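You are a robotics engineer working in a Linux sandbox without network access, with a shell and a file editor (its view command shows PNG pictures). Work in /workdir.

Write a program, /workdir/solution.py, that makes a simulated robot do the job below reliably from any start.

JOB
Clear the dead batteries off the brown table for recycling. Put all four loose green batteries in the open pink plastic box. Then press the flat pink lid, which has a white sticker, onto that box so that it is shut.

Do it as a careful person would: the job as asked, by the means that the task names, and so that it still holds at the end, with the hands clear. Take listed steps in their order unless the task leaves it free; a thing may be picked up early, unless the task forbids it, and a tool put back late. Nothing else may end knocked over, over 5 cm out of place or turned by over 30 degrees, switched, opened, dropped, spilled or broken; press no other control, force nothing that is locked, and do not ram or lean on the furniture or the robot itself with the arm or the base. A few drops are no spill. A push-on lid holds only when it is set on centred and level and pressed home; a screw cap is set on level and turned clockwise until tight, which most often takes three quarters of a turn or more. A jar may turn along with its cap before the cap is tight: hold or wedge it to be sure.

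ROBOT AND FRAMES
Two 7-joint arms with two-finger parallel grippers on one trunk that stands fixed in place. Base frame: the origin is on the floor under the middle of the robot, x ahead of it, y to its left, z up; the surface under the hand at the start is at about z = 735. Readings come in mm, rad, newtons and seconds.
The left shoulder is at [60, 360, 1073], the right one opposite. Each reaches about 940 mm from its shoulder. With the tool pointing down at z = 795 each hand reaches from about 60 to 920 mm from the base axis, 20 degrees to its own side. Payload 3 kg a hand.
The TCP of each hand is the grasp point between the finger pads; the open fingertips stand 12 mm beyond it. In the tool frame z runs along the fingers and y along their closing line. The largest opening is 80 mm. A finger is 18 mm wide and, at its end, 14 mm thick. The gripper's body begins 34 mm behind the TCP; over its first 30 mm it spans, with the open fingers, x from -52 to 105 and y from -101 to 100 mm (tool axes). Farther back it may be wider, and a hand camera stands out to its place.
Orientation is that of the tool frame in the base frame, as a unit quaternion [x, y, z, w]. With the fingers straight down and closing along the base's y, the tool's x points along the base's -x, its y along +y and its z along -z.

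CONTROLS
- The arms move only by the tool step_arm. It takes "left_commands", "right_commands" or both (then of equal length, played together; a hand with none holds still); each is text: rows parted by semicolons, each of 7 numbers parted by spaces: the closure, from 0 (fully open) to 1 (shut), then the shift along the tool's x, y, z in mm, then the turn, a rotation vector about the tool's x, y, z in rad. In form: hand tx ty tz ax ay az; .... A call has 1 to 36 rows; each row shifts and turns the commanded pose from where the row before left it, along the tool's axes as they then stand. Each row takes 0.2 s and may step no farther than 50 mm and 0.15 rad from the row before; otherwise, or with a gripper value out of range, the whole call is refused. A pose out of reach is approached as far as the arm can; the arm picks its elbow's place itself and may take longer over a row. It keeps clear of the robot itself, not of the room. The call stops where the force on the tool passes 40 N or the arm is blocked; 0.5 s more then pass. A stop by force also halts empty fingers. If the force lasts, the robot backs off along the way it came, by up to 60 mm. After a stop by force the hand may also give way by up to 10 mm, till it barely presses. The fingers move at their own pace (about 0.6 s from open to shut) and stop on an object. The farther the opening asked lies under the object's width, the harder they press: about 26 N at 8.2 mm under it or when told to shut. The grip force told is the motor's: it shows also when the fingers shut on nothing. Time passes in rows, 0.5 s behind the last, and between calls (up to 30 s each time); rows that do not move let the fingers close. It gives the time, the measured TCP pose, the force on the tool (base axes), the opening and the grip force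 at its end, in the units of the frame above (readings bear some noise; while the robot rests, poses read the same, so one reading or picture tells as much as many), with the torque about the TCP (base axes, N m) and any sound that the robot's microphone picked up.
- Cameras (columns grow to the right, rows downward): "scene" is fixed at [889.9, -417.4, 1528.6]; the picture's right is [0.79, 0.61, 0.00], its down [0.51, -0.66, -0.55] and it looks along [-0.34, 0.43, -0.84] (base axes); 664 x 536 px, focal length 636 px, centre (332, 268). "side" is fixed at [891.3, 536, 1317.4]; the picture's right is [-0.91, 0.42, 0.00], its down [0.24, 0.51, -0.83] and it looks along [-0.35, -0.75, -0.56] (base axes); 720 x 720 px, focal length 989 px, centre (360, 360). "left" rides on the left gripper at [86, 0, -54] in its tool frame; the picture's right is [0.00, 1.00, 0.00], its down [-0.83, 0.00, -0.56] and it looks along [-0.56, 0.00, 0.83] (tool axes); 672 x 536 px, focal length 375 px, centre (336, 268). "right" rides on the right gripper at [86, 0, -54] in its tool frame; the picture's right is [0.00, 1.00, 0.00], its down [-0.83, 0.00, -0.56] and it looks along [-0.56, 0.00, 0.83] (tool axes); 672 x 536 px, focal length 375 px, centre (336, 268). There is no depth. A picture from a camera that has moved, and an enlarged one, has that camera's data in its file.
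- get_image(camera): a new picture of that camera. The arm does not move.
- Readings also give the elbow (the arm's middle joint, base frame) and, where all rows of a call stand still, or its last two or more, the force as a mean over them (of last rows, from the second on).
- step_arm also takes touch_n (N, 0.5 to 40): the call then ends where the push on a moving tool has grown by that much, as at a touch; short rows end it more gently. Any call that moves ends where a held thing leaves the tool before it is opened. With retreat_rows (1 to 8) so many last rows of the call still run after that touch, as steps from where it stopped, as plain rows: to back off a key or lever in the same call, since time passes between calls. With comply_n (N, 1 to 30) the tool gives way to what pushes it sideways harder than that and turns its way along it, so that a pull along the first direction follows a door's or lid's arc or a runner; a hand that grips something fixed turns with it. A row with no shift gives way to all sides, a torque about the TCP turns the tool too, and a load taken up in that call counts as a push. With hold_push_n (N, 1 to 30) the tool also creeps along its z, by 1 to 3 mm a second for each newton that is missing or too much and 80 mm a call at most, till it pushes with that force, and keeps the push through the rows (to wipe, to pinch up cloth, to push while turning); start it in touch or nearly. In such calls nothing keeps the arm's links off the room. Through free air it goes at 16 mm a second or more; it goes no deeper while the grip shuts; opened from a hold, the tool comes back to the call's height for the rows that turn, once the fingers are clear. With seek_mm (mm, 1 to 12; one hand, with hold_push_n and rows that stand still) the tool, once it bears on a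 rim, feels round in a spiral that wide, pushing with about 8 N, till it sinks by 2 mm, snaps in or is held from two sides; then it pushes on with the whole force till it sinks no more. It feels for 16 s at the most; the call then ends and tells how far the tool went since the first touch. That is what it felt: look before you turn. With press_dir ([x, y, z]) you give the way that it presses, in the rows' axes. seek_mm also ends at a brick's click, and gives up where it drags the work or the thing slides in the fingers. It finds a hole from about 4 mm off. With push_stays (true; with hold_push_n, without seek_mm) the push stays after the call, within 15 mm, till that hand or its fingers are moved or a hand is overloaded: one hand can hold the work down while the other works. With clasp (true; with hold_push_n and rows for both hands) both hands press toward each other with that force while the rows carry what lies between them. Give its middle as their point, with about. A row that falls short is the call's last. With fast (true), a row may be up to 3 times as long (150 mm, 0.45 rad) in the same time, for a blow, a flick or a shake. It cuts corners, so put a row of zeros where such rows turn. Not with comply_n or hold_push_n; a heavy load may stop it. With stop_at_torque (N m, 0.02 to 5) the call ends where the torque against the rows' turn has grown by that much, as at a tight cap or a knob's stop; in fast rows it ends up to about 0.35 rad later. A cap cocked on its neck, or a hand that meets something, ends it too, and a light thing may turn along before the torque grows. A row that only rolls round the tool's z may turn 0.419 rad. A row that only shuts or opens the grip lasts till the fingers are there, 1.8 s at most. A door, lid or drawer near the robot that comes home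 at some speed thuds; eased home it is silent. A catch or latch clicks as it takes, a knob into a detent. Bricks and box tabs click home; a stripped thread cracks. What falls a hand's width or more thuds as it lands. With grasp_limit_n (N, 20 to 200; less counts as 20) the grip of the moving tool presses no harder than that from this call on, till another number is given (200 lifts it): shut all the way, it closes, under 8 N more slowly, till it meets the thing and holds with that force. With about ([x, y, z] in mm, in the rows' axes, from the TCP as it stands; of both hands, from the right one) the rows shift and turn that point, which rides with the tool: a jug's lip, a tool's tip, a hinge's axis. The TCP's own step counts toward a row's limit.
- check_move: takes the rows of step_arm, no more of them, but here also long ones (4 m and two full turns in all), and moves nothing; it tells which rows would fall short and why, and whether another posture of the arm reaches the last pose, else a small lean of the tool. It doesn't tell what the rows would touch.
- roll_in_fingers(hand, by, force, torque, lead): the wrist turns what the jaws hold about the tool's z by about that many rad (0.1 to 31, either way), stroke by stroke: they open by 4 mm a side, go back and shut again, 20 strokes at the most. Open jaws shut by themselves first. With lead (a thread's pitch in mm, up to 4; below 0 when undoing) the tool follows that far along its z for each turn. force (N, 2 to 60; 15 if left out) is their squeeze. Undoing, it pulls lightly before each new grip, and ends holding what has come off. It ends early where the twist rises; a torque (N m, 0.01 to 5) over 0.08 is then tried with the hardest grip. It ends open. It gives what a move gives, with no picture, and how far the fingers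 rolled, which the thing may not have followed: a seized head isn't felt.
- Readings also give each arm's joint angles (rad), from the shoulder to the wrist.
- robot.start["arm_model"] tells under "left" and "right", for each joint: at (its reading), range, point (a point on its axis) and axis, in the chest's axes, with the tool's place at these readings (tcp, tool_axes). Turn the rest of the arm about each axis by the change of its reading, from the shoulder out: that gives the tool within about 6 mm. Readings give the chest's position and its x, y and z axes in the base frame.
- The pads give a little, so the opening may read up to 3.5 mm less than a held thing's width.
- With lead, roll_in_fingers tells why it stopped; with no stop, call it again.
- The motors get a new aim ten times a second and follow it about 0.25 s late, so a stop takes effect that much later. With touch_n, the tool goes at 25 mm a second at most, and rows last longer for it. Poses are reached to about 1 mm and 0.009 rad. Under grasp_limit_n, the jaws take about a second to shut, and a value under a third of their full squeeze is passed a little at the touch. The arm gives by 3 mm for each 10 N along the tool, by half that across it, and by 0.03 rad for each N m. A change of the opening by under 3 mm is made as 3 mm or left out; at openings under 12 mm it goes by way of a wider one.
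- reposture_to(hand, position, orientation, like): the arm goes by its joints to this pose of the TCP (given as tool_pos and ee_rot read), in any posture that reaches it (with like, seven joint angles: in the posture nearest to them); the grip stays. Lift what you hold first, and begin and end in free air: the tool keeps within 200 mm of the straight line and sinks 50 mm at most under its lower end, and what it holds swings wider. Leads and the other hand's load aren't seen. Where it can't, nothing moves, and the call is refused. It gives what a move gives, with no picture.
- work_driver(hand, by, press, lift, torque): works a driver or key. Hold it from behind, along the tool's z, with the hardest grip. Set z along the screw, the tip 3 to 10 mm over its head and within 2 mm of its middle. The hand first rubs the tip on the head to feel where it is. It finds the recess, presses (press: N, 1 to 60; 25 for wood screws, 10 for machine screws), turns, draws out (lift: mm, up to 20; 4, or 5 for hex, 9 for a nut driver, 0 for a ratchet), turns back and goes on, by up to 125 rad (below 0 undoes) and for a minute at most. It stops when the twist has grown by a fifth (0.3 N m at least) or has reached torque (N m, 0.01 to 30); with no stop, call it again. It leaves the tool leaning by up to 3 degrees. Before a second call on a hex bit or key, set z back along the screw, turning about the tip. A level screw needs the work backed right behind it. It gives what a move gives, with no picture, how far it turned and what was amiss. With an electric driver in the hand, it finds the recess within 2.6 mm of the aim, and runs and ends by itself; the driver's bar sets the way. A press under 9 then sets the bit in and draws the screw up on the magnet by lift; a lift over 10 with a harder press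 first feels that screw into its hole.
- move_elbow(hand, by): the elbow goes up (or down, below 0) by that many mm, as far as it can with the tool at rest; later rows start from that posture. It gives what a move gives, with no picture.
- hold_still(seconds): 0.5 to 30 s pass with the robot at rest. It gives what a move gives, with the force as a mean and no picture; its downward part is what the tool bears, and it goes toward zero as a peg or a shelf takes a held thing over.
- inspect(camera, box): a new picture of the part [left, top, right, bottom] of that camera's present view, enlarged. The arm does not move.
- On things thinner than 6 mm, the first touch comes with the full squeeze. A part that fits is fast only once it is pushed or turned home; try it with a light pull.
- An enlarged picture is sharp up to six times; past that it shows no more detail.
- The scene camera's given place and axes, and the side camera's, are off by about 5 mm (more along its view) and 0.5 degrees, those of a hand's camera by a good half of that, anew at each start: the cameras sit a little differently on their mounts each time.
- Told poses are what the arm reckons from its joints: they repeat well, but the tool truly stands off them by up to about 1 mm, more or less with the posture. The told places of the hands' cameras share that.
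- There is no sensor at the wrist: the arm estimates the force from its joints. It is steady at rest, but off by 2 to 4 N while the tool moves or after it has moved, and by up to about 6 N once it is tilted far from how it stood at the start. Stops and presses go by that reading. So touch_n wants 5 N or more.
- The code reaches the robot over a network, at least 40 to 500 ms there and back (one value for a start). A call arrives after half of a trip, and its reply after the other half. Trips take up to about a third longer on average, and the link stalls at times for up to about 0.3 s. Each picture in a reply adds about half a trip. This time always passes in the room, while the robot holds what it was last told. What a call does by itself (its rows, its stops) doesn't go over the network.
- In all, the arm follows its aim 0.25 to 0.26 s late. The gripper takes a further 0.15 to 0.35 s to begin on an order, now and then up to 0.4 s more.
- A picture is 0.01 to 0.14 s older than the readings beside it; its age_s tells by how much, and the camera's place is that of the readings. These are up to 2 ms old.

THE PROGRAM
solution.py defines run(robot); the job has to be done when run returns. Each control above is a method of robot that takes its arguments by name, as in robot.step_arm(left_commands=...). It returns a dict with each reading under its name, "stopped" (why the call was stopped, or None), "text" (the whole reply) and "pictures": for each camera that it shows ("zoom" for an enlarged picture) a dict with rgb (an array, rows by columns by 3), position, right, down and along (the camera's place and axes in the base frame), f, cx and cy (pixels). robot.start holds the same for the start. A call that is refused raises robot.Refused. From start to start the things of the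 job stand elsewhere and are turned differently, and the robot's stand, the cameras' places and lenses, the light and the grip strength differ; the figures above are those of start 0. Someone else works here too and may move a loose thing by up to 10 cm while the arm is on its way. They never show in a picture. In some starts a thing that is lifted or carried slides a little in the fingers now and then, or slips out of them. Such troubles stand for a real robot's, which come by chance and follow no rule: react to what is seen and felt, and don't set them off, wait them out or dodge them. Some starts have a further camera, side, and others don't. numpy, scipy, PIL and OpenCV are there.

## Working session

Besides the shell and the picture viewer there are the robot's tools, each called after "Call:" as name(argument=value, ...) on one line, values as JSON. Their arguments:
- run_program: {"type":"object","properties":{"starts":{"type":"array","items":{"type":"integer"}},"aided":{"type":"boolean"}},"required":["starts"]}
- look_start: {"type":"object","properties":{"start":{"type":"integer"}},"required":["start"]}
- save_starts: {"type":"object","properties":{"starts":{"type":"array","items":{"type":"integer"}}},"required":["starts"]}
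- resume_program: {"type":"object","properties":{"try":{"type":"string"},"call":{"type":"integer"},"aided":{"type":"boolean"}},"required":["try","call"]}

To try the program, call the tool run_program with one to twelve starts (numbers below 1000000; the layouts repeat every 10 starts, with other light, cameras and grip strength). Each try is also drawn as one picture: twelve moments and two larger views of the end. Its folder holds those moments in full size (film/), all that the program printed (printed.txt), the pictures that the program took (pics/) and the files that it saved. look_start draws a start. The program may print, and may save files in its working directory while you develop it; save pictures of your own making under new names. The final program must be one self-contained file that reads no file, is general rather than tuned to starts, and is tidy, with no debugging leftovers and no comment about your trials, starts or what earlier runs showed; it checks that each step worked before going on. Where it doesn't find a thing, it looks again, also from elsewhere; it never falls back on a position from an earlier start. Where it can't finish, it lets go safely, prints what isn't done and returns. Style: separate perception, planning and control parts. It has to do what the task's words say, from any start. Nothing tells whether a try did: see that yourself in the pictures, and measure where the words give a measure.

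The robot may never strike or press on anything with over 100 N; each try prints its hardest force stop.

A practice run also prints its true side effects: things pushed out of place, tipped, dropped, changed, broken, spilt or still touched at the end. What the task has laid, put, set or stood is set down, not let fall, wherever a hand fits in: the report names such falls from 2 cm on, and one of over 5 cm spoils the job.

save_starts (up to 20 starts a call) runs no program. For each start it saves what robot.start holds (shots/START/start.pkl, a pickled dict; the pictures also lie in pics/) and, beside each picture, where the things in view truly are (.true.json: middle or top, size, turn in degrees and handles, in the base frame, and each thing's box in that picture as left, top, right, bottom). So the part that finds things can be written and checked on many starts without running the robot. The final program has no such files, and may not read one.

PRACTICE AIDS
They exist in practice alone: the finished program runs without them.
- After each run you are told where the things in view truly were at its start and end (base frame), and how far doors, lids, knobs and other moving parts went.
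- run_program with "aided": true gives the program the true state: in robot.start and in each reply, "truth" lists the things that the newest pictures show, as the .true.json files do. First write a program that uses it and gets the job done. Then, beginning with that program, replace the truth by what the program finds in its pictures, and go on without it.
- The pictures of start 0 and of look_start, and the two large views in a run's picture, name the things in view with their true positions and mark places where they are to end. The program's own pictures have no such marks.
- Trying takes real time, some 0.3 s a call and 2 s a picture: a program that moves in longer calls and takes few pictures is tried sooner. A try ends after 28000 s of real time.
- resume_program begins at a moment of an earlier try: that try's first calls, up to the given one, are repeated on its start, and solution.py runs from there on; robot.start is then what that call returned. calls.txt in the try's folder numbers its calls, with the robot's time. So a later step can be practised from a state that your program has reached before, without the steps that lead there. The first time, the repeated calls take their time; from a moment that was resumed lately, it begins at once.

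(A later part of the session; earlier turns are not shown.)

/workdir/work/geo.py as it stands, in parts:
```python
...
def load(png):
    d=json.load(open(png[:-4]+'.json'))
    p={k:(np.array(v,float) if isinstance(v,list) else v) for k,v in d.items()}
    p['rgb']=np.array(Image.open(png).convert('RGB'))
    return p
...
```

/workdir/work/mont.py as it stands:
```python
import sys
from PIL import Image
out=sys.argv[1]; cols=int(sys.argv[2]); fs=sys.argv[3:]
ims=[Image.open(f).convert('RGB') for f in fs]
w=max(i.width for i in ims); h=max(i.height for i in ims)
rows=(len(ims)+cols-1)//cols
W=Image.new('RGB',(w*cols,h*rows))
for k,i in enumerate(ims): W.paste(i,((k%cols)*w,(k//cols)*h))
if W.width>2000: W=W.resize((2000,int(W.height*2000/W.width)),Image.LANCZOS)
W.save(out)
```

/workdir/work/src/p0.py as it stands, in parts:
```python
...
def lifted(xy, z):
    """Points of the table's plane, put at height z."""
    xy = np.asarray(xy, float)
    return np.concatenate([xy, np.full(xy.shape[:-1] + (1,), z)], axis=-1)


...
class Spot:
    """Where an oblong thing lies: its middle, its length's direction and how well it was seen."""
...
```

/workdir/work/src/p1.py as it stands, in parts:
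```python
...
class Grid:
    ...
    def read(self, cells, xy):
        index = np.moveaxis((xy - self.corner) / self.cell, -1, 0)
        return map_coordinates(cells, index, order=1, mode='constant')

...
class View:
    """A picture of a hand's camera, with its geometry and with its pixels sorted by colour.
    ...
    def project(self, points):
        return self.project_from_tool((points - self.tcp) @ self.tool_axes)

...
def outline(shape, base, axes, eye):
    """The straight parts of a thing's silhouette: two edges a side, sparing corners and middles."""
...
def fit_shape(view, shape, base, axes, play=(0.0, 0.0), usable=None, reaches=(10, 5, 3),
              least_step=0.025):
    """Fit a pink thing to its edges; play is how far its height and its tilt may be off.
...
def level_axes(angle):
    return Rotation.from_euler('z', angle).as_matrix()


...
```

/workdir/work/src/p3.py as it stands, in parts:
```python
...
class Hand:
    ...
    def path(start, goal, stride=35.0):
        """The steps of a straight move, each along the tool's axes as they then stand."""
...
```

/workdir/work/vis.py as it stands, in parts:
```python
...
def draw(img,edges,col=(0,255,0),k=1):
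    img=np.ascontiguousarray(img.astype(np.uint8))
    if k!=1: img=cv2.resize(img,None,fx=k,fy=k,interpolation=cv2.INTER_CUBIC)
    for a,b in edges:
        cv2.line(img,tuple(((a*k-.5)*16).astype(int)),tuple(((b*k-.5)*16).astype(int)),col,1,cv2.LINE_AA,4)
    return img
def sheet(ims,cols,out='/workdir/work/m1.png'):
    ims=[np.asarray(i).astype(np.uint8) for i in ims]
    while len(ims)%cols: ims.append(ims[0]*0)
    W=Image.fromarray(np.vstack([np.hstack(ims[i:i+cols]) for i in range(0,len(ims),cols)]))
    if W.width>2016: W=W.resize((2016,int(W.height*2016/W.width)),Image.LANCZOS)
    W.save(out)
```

```bash
cd /workdir; sed -n 1,64p runs/011_start23/printed.txt | cut -c1-200 | grep -v calib
```

```text
  1   1.7s left  n5  [ 520.   170.5 1050.5] yaw -0.0 lean [0. 0.] gap 80.1 F [ 2.1 -1.6 -0.4]   
  2 LOOK left
       find_lid (728.1,101.9,90.4d q0.98) err[1.9 1.9 0.4d]
       find_box (824.8,119.3,87.6d q0.98) err[3.2 1.4 0.6d]
       loose_batteries (544.6,-18.8,179.7d q0.83) err[0.4 1.2 -0.3d] (591.6,78.2,71.1d q0.93) err[-0.6 2.2 1.1d] (733.5,-195.4,45.5d q0.92) err[-0.5 2.6 0.5d]
  3   4.5s right n4  [ 519.9 -169.9 1050.3] yaw -0.0 lean [0. 0.] gap 80.1 F [ 1.7  1.9 -2.1]   
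  4 LOOK right
       find_lid (723.2,95.8,89.9d q0.98) err[6.8 -4.2 -0.1d]
       find_box (822.5,116.9,86.6d q1.00) err[5.5 -1.1 -0.4d]
       loose_batteries (544.0,-21.1,-179.9d q0.84) err[1.0 -1.1 0.1d] (594.7,-208.8,-159.0d q0.85) err[1.3 0.2 1.0d] (589.3,77.1,68.8d q0.92) err[1.7 1.1 -1.2d] (730.1,-196.6,-135.5d q0.91) err[2.9 1.
  5   8.4s right n9  [ 399.9 -400.2  999.8] yaw -0.0 lean [0. 0.] gap 80.1 F [2.3 1.8 0. ]   
  6  11.4s left  n11 [591.5  78.7 802.1] yaw 71.2 lean [0. 0.] gap 32.1 F [ 0.9 -1.2  0.8]   
  7 LOOK left
       loose_batteries (590.7,77.5,69.9d q0.94) err[-1.3 0.8 -0.1d]
       grip_battery xy [590.7  77.5] open 32 width 14 room 9.0
  8  13.0s left  n2  [590.9  77.2 787.9] yaw 69.9 lean [-0.1  0.1] gap 32.1 F [ 1.2 -0.8 -0.1]   
  9  16.7s left  n14 [591.4  76.9 747.2] yaw 70.0 lean [-0.1  0.1] gap 32.1 F [ 1.2 -0.9  0.8] {'touch_n': 6.0} stopped in row 14 (left hand): the force on the tool changed by as much as was asked; th
 10  17.7s left  n1  [591.5  76.9 747.2] yaw 70.0 lean [-0.1  0.1] gap 32.1 F [ 1.1 -1.1  0.9]   
 11  19.0s left  n1  [591.1  77.  747.2] yaw 70.0 lean [-0.1  0.1] gap 13.2 F [ 1.7 -1.2  0.5]   
 12  20.6s left  n4  [590.9  77.1 792.6] yaw 70.0 lean [-0.1  0.1] gap 13.2 F [ 1.3  0.3 -2.3]   
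 13  23.8s left  n12 [824.7 119.3 837.6] yaw -2.5 lean [ 6.3 -2.1] gap 13.2 F [ 0.9 -1.5 -1.2]   
 14 LOOK left
       INHAND [ 0.3 -0.1  5.6] tilt 96
       find_box (828.0,118.1,87.0d q1.00) err[-0.0 0.1 0.0d]
       batteries_in_box  TRUE [0.7 3. ] z832
       plan_slot [-26. -26.]
 15  25.6s left  n3  [826.9  92.3 792.1] yaw -3.2 lean [ 6.5 -2.5] gap 13.2 F [ 0.9 -0.4 -1.2]   
 16  29.7s left  n17 [826.4  91.1 753.9] yaw -2.8 lean [ 6.9 -2.3] gap 13.2 F [2.1 0.2 1.4] {'touch_n': 6.0} stopped in row 17 (left hand): the force on the tool changed by as much as was asked; the c
 17  31.5s left  n1  [826.4  91.1 753.9] yaw -2.8 lean [ 6.9 -2.3] gap 18.3 F [2.2 0.3 1. ]   
 18  33.0s left  n4  [826.3  91.1 801.8] yaw -2.8 lean [ 6.9 -2.3] gap 18.3 F [ 1.5 -0.3 -0.7]   
 19  34.3s left  n3  [827.9 118.6 837.9] yaw -2.8 lean [ 6.9 -2.3] gap 18.3 F [ 1.1 -1.3 -1. ]   
 20 LOOK left
       find_box (828.0,118.0,87.1d q1.00) err[0.0 0.0 0.1d]
       batteries_in_box [-27.2  -0.1]/0d/q0.93 TRUE [-27.1   0.6] z746
 21  37.9s left  n11 [543.7 -18.4 801.6] yaw -0.6 lean [0.1 0.2] gap 32.4 F [ 2.6  1.4 -0.8]   
 22 LOOK left
       loose_batteries (544.7,-19.4,179.6d q0.93) err[0.3 0.6 -0.4d]
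       grip_battery xy [544.7 -19.4] open 32 width 14 room 9.0
 23  39.5s left  n2  [544.7 -19.  787.4] yaw -0.6 lean [0.1 0.2] gap 32.4 F [ 0.5  1.1 -0.9]   
 24  43.1s left  n14 [544.9 -20.1 747.1] yaw -0.1 lean [-0.5  0. ] gap 32.4 F [ 0.9  0.4 -0.1] {'touch_n': 6.0} stopped in row 14 (left hand): the force on the tool changed by as much as was asked; th
 25  44.0s left  n1  [544.9 -20.1 747.1] yaw -0.1 lean [-0.5  0. ] gap 32.4 F [ 1.2  0.4 -0.2]   
 26  45.3s left  n1  [544.9 -20.1 747.1] yaw -0.1 lean [-0.5  0. ] gap 13.2 F [ 1.1  0.5 -0.1]   
 27  46.8s left  n4  [544.8 -19.7 792.8] yaw -0.1 lean [-0.3 -0.1] gap 13.2 F [ 1.  -0.2 -0.9]   
 28  49.8s left  n11 [827.1 118.5 837. ] yaw -2.9 lean [ 7.  -2.4] gap 13.2 F [ 1.1 -1.6  1.4]   
 29 LOOK left
       INHAND [-0.3 -0.3  5.1] tilt 98
       find_box (827.9,117.9,87.0d q1.00) err[0.1 -0.1 0.0d]
       batteries_in_box [-26.8  -0.3]/0d/q0.92 TRUE [-26.9   0.5] z746 [ 0.1 -0.1] z832
       plan_slot [  8.4 -19.7]
 30  51.8s left  n3  [828.8 125.1 793.5] yaw -2.9 lean [ 6.9 -2. ] gap 13.2 F [ 0.3 -1.3 -0.9]   
 31  52.9s left  n2  [828.6 126.3 792.3] yaw -2.9 lean [ 6.9 -2. ] gap 13.2 F [ 0.  -1.4 -0.2]   
 32  57.0s left  n17 [828.4 125.9 752.6] yaw -3.4 lean [ 6.9 -2. ] gap 13.2 F [ 2.2 -0.4  3.3] {'touch_n': 6.0}  
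 33  59.4s left  n8  [826.4  98.3 752.6] yaw -2.9 lean [ 7.1 -2.2] gap 13.2 F [0.3 0.4 2.6] {'touch_n': 12.0}  
 34  60.7s left  n1  [826.8  98.1 752.6] yaw -2.9 lean [ 6.7 -2.3] gap 18.3 F [ 0.8 -0.4  2.8]   
 35  62.3s left  n4  [826.4  98.  800.6] yaw -2.9 lean [ 6.7 -2.5] gap 18.3 F [ 0.5 -1.8 -1.7]   
 36  63.6s left  n3  [827.3 118.2 838.1] yaw -2.9 lean [ 7.1 -2.2] gap 18.3 F [ 1.3 -2.9 -0.2]   
 37 LOOK left
       find_box (827.9,92.7,89.9d q1.00) err[0.1 -0.3 -0.1d]
Looking again, because the box is out of reach of the left hand.
 38  67.3s left  n12 [ 520.6  170.  1049.7] yaw -0.1 lean [-0.  -0.1] gap 80.1 F [ 2.9  0.1 -1.9]   
 39 LOOK left
       find_lid (727.5,101.8,90.2d q1.00) err[2.5 1.8 0.2d]
```

```bash
cd /workdir; grep -rh "commanded pose" runs/00[2-8]*/printed.txt | sed 's/.*stopped in row [0-9]*//' | cut -c1-420 | sed 's/[0-9.-]\+/N/g' | sort | uniq -c | sort -rn | head -12; grep -rh "commanded pose" runs/003*/printed.txt | head -3 | cut -c1-700
```

```text
      3  (left hand): the force on the tool changed by as much as was asked; the commanded pose now lies on the row's line, as far along as the tool got"]
```

```bash
cd /workdir; ls runs/011_start29/pics | tail -8; python work/mont.py work/m1.png 2 runs/011_start29/pics/153_right.png runs/011_start29/pics/014_*.png runs/011_start27/pics/080_left.png runs/011_start27/pics/090_left.png
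```

```text
166_right.json
166_right.png
170_right.json
170_right.png
178_right.json
178_right.png
184_right.json
184_right.pngTraceback (most recent call last):
  File "/workdir/work/mont.py", line 4, in <module>
    ims=[Image.open(f).convert('RGB') for f in fs]
         ~~~~~~~~~~^^^
    fp = builtins.open(filename, "rb")
FileNotFoundError: [Errno 2] No such file or directory: 'runs/011_start29/pics/153_right.png'
```

View /workdir/work/m1.png

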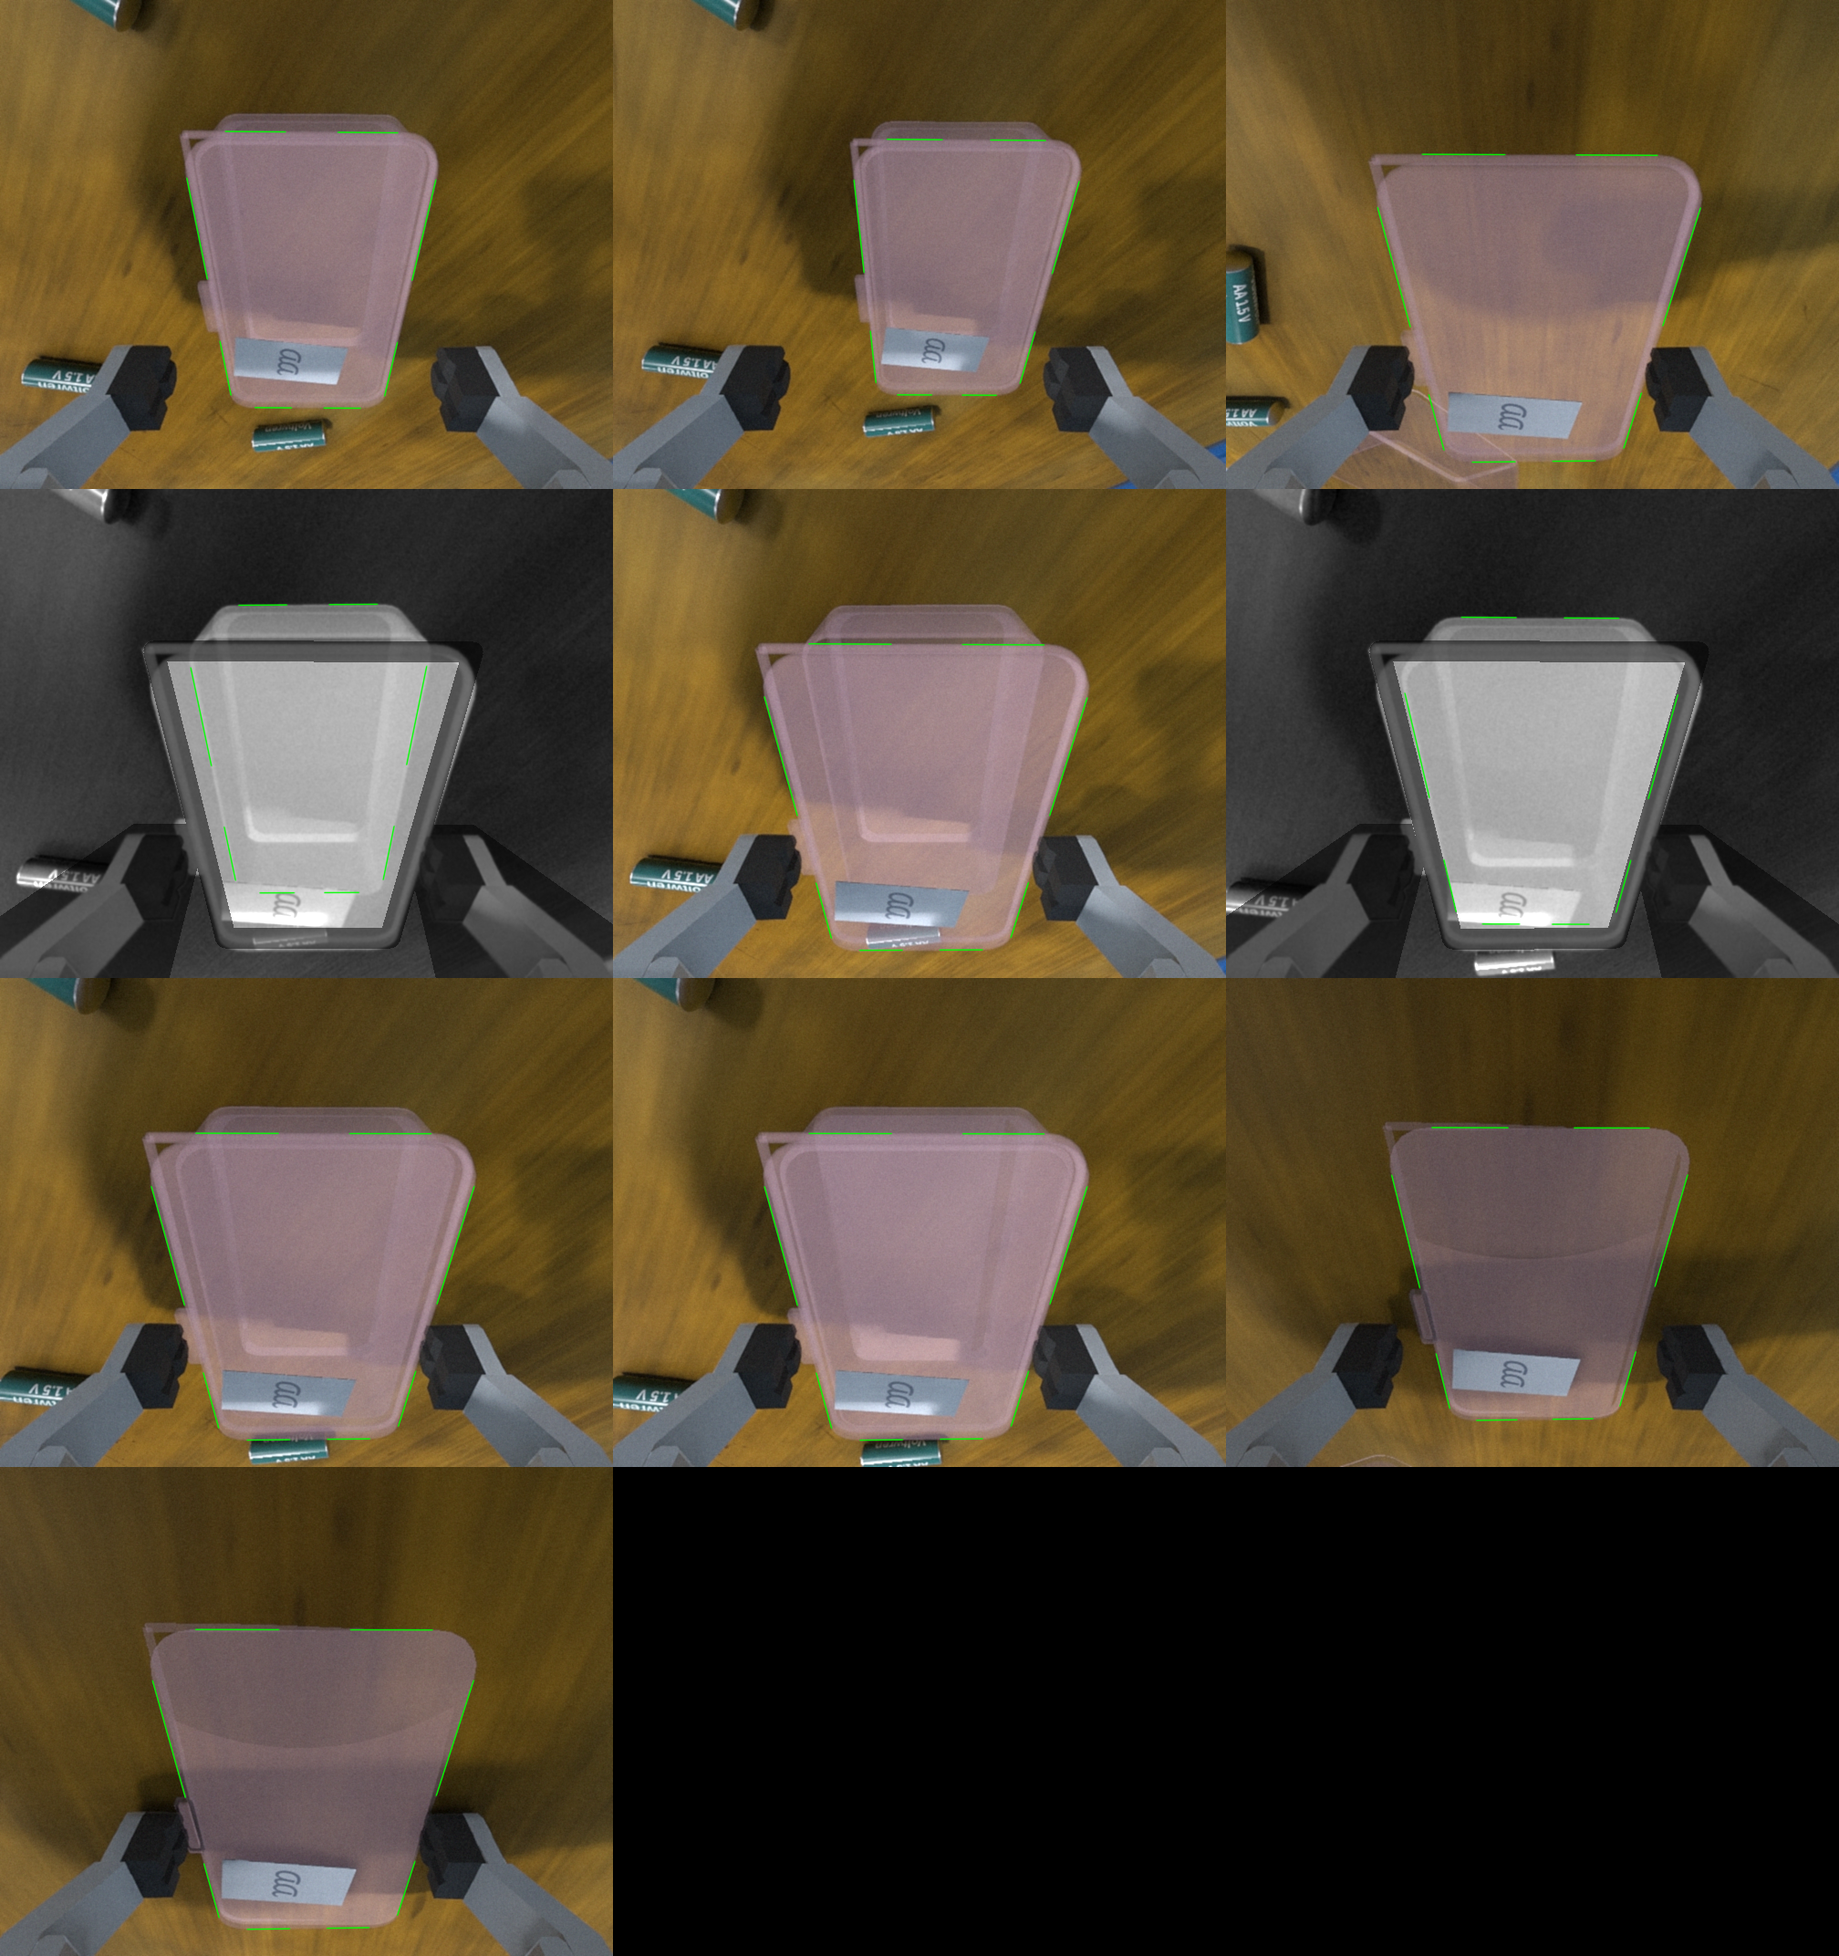

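```bash
cd /workdir; ls runs/011_start29/pics/*.png | xargs -n1 basename | tr '\n' ' '; echo; grep LOOK runs/011_start29/printed.txt | tr '\n' ' ' ; echo; tail -3 runs/011_start29/calls.txt; du -sh runs; df -h /workdir | tail -1; cat work/vis.py | head -50
```

```text
000_left.png 000_right.png 000_scene.png 000_side.png 002_left.png 004_right.png 008_right.png 017_right.png 024_right.png 027_right.png 035_right.png 044_right.png 047_right.png 056_right.png 065_right.png 067_right.png 070_right.png 079_right.png 086_right.png 093_right.png 107_left.png 110_right.png 113_right.png 124_left.png 126_right.png 130_right.png 138_right.png 144_right.png 151_right.png 164_left.png 166_right.png 170_right.png 178_right.png 184_right.png 
  2 LOOK left   4 LOOK right   7 LOOK right  14 LOOK right  20 LOOK right  22 LOOK right  29 LOOK right  36 LOOK right  38 LOOK right  45 LOOK right  52 LOOK right  54 LOOK right  56 LOOK right  63 LOOK right  69 LOOK right  75 LOOK right  86 LOOK left  88 LOOK right  91 LOOK right 100 LOOK left 102 LOOK right 105 LOOK right 112 LOOK right 118 LOOK right 124 LOOK right 135 LOOK left 137 LOOK right 140 LOOK right 147 LOOK right 153 LOOK right 
152 251.1 s step_arm
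153 251.2 s get_image
154 255.6 s step_arm
510M	runs
/dev/vda        252G  2.1G   80G   3% /
import numpy as np, cv2
from PIL import Image
def classes(v):
    o=np.zeros(v.rgb.shape,np.uint8)+60
    o[v.wood]=(110,70,0); o[v.pink]=(255,120,200); o[v.teal]=(0,220,180); o[v.white]=(255,255,255)
    o[~v.clear]=o[~v.clear]//2+[0,0,100]
    return o
def draw(img,edges,col=(0,255,0),k=1):
    img=np.ascontiguousarray(img.astype(np.uint8))
    if k!=1: img=cv2.resize(img,None,fx=k,fy=k,interpolation=cv2.INTER_CUBIC)
    for a,b in edges:
        cv2.line(img,tuple(((a*k-.5)*16).astype(int)),tuple(((b*k-.5)*16).astype(int)),col,1,cv2.LINE_AA,4)
    return img
def sheet(ims,cols,out='/workdir/work/m1.png'):
    ims=[np.asarray(i).astype(np.uint8) for i in ims]
    while len(ims)%cols: ims.append(ims[0]*0)
    W=Image.fromarray(np.vstack([np.hstack(ims[i:i+cols]) for i in range(0,len(ims),cols)]))
    if W.width>2016: W=W.resize((2016,int(W.height*2016/W.width)),Image.LANCZOS)
    W.save(out)
```

```bash
cd /workdir; cat > work/load.py <<'E'
"""exec the source parts and load logged views of a run."""
import pickle, glob, os, sys, numpy as np
from PIL import Image
sys.path.insert(0,'/workdir/work')
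import types
S=types.ModuleType('S'); sys.modules['S']=S
exec(''.join(open(f'/workdir/work/src/p{i}.py').read() for i in range(4)), S.__dict__)
np.set_printoptions(suppress=True, linewidth=200, precision=1)
def entries(run):
    run=run if os.path.isdir(run) else '/workdir/runs/'+run
    log=pickle.load(open(run+'/views.pkl','rb'))
    pics=[p for p in sorted(glob.glob(run+'/pics/*.png')) if not os.path.basename(p).startswith('000_')]
    for e,p in zip(log,pics): e['file']=p
    return {e['n']:e for e in log if 'file' in e}
def view(e):
    pic=dict(e['pic'],rgb=np.asarray(Image.open(e['file']).convert('RGB')))
    return S.View(pic,e['tcp'],e['gap'],e['mount'],e['holds'])
def truth(e,name):
    return [t for t in e['truth'] or [] if t['name']==name and t['centre'][0]<905]
E
cat > work/t5.py <<'E'
from load import *; import vis
ims=[]
for run,n in (('011_start29',153),('011_start29',14),('011_start27',80),('011_start27',90)):
    e=entries(run)[n]; v=view(e); t=truth(e,'plastic box')[0]
    box=S.Spot(np.array(t['centre'][:2],float),np.radians(t['yaw']))
    ims.append(vis.draw(v.rgb,v.project(S.outline(S.BOX,S.lifted(box.xy,735),S.level_axes(box.angle),v.eye))))
vis.sheet(ims,2)
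E
cd work; python t5.py
```

```text
(no output)
```

View /workdir/work/m1.png

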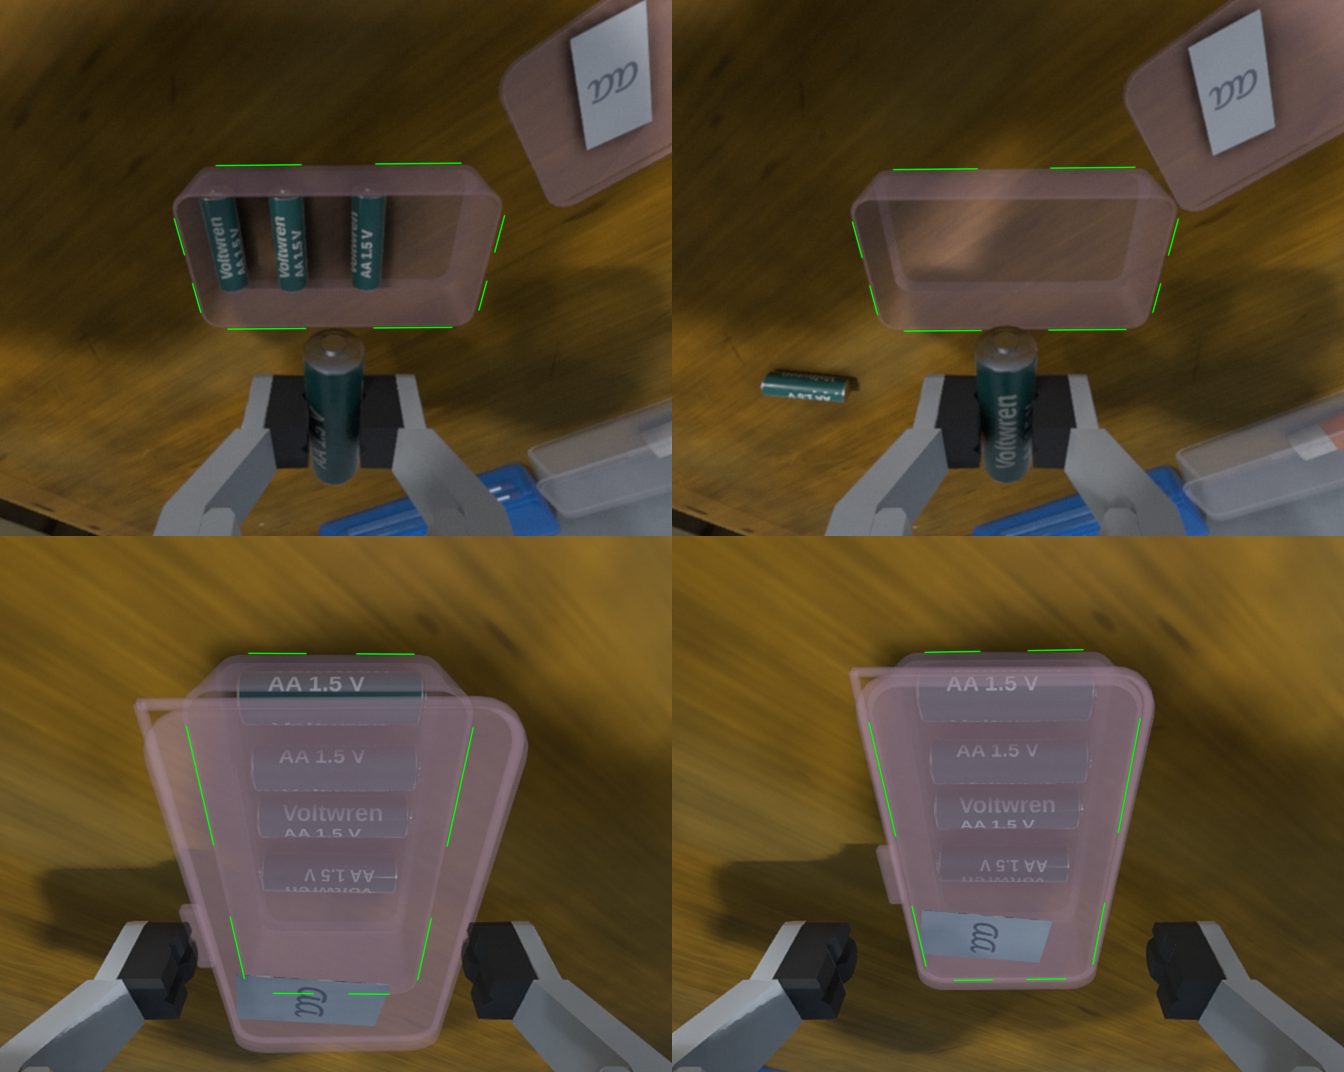

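```bash
cd /workdir/work; cat > t6.py <<'E'
from load import *
import math
for run in sorted(glob.glob('/workdir/runs/01[01]_*')):
    rows=[]
    for n,e in entries(run).items():
        t=truth(e,'plastic box')
        if not t or e['lid']: continue
        c=np.array(t[0]['centre'][:2],float)
        if np.linalg.norm(e['tcp'][:2]-c)>12 or e['tcp'][2]>900: continue
        if len(rows)>7: break
        v=view(e); box=S.Spot(c+1,np.radians(t[0]['yaw']))
        r=[n,e['hand'][0],round(e['tcp'][2])]
        for play in ((0,0),(3,0),(3,0.01)):
            b,A,q=S.fit_shape(v,S.BOX,S.lifted(box.xy,735),S.level_axes(box.angle),play=play)
            r.append('%s q%.2f'%((b-S.lifted(c,735))@v.tool_axes,q))
        rows.append(r)
    print(run[-11:],e['mount'][:3]); 
    for r in rows[::2]: print('   ',*r)
E
python t6.py
```

```text
010_start20 [ 1.1 -0.5  2.7]
    14 r 837 [-0.2  0.7 -0. ] q1.00 [-0.3  0.7  0.2] q1.00 [-0.2  0.7  0.2] q1.00
    29 r 837 [-1.2  0.5 -0. ] q0.74 [-1.6  0.8  0.8] q1.00 [-1.5  0.8  0.8] q1.00
    45 r 837 [-0.4  0.5  0. ] q1.00 [-0.5  0.5  0.3] q1.00 [-0.4  0.5  0.3] q1.00
    61 r 838 [-0.2  0.5  0. ] q1.00 [-0.4  0.5  0.6] q1.00 [-0.3  0.5  0.5] q1.00
010_start22 [ 1.3  1.  -3.2]
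    14 r 838 [0.3 0.2 0. ] q1.00 [ 0.4  0.2 -0. ] q1.00 [ 0.4  0.2 -0. ] q1.00
    29 r 838 [0.6 0.3 0. ] q1.00 [ 0.7  0.3 -0.2] q1.00 [ 0.8  0.3 -0.2] q1.00
    45 r 837 [ 0.7  0.4 -0. ] q1.00 [ 0.7  0.4 -0. ] q1.00 [ 0.8  0.4 -0.1] q1.00
    61 r 838 [ 1.  -0.1  0. ] q1.00 [ 0.9 -0.1  0.2] q1.00 [ 1.  -0.1  0.2] q1.00
011_start21 [-1.2  1.5 -3.7]
    14 r 837 [-0.   0.5 -0. ] q0.82 [-0.4  0.7  0.8] q1.00 [-0.4  0.7  0.8] q1.00
    30 r 836 [ 0.1 -0.9  0. ] q0.74 [-0.3 -1.2  0.9] q1.00 [-0.2 -1.2  0.9] q1.00
    46 r 837 [-0.4  0.4  0. ] q1.00 [-0.7  0.4  0.6] q1.00 [-0.7  0.4  0.6] q1.00
    62 r 838 [0.4 0.  0. ] q1.00 [0.2 0.  0.5] q1.00 [0.2 0.1 0.5] q1.00
011_start23 [ 0.  -1.4 -1.8]
    14 l 838 [-0.   0.1 -0. ] q1.00 [-0.1  0.1  0.2] q1.00 [-0.   0.1  0.2] q1.00
    29 l 837 [ 0.1 -0.1 -0. ] q1.00 [-0.1  0.1  0.7] q1.00 [-0.1  0.1  0.7] q1.00
011_start24 [-0.9  3.9 -3.1]
    14 r 837 [-0.1  0.2 -0. ] q1.00 [-0.2  0.2  0.3] q1.00 [-0.2  0.2  0.3] q1.00
    29 r 837 [-0.5  0.4 -0. ] q1.00 [-0.7  0.4  0.5] q1.00 [-0.7  0.4  0.5] q1.00
    45 r 838 [-0.3  0.4  0. ] q1.00 [-0.4  0.4  0.1] q1.00 [-0.3  0.4  0.1] q1.00
    63 r 837 [-0.   0.2  0. ] q1.00 [-0.1  0.2  0.2] q1.00 [-0.1  0.2  0.2] q1.00
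011_start25 [-0.3 -1.7 -1.3]
    14 l 837 [-0.4 -0.  -0. ] q1.00 [-0.3 -0.  -0.1] q1.00 [-0.3 -0.  -0.1] q1.00
    29 l 838 [-0.6 -0.7  0. ] q1.00 [-0.5 -0.7 -0.1] q1.00 [-0.4 -0.7 -0.2] q1.00
    45 l 837 [-0.1  1.1 -0. ] q1.00 [-0.1  1.1  0.1] q1.00 [-0.1  1.1  0.1] q1.00
    62 r 838 [ 0.1  0.8 -0. ] q1.00 [-0.1  0.8  0.4] q1.00 [-0.1  0.8  0.4] q1.00
011_start26 [ 2.  -0.2 -1.4]
    14 r 838 [-0.3  0.3  0. ] q1.00 [-0.5  0.3  0.3] q1.00 [-0.5  0.3  0.3] q1.00
    29 r 838 [-0.4  0.6  0. ] q1.00 [-0.6  0.6  0.5] q1.00 [-0.6  0.6  0.5] q1.00
    45 r 838 [-0.5  0.6 -0. ] q1.00 [-0.7  0.6  0.3] q1.00 [-0.7  0.6  0.3] q1.00
    63 r 839 [ 0.   0.3 -0. ] q1.00 [-0.1  0.3  0.2] q1.00 [-0.1  0.3  0.2] q1.00
011_start27 [ 1.8 -0.7  2. ]
    14 l 837 [-0.4 -0.2  0. ] q1.00 [-0.3 -0.2 -0.1] q1.00 [-0.3 -0.2 -0.1] q1.00
    29 l 838 [-0.7 -0.6 -0. ] q1.00 [-0.6 -0.6 -0.3] q1.00 [-0.6 -0.6 -0.3] q1.00
    45 l 838 [-0.9 -0.1 -0. ] q1.00 [-0.9 -0.1 -0. ] q1.00 [-0.8 -0.1 -0. ] q1.00
    62 l 837 [-0.5 -0.3  0. ] q1.00 [-0.4 -0.3 -0.3] q1.00 [-0.4 -0.3 -0.3] q1.00
011_start28 [ 0.9 -0.4 -0.2]
    14 l 837 [-0.1 -0.1  0. ] q1.00 [-0.2 -0.1  0.3] q1.00 [-0.2 -0.1  0.3] q1.00
    30 l 837 [ 0.4 -0.1 -0. ] q0.88 [ 0.1 -0.3  0.7] q1.00 [ 0.1 -0.3  0.7] q1.00
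    46 l 838 [-0.3 -0.   0. ] q1.00 [-0.3 -0.   0.2] q1.00 [-0.3 -0.   0.2] q1.00
    65 r 837 [ 0.9 -0.  -0.1] q1.00 [ 0.8 -0.1  0.3] q1.00 [ 1.1 -0.1  0.2] q1.00
011_start29 [ 0.4  0.6 -1.2]
    14 r 838 [-0.1 -1.1  0. ] q0.74 [-0.6 -0.7  1.1] q1.00 [-0.6 -0.7  1.1] q1.00
    29 r 838 [-0.5 -0.   0. ] q0.75 [-1.  -0.5  1.2] q1.00 [-1.  -0.5  1.2] q1.00
    45 r 837 [-0.4 -1.1  0. ] q0.74 [-1.  -0.6  1.2] q1.00 [-1.  -0.6  1.2] q1.00
    63 r 837 [-0.6 -1.3  0. ] q0.63 [-1.2 -0.7  1.4] q1.00 [-1.2 -0.7  1.4] q1.00
```

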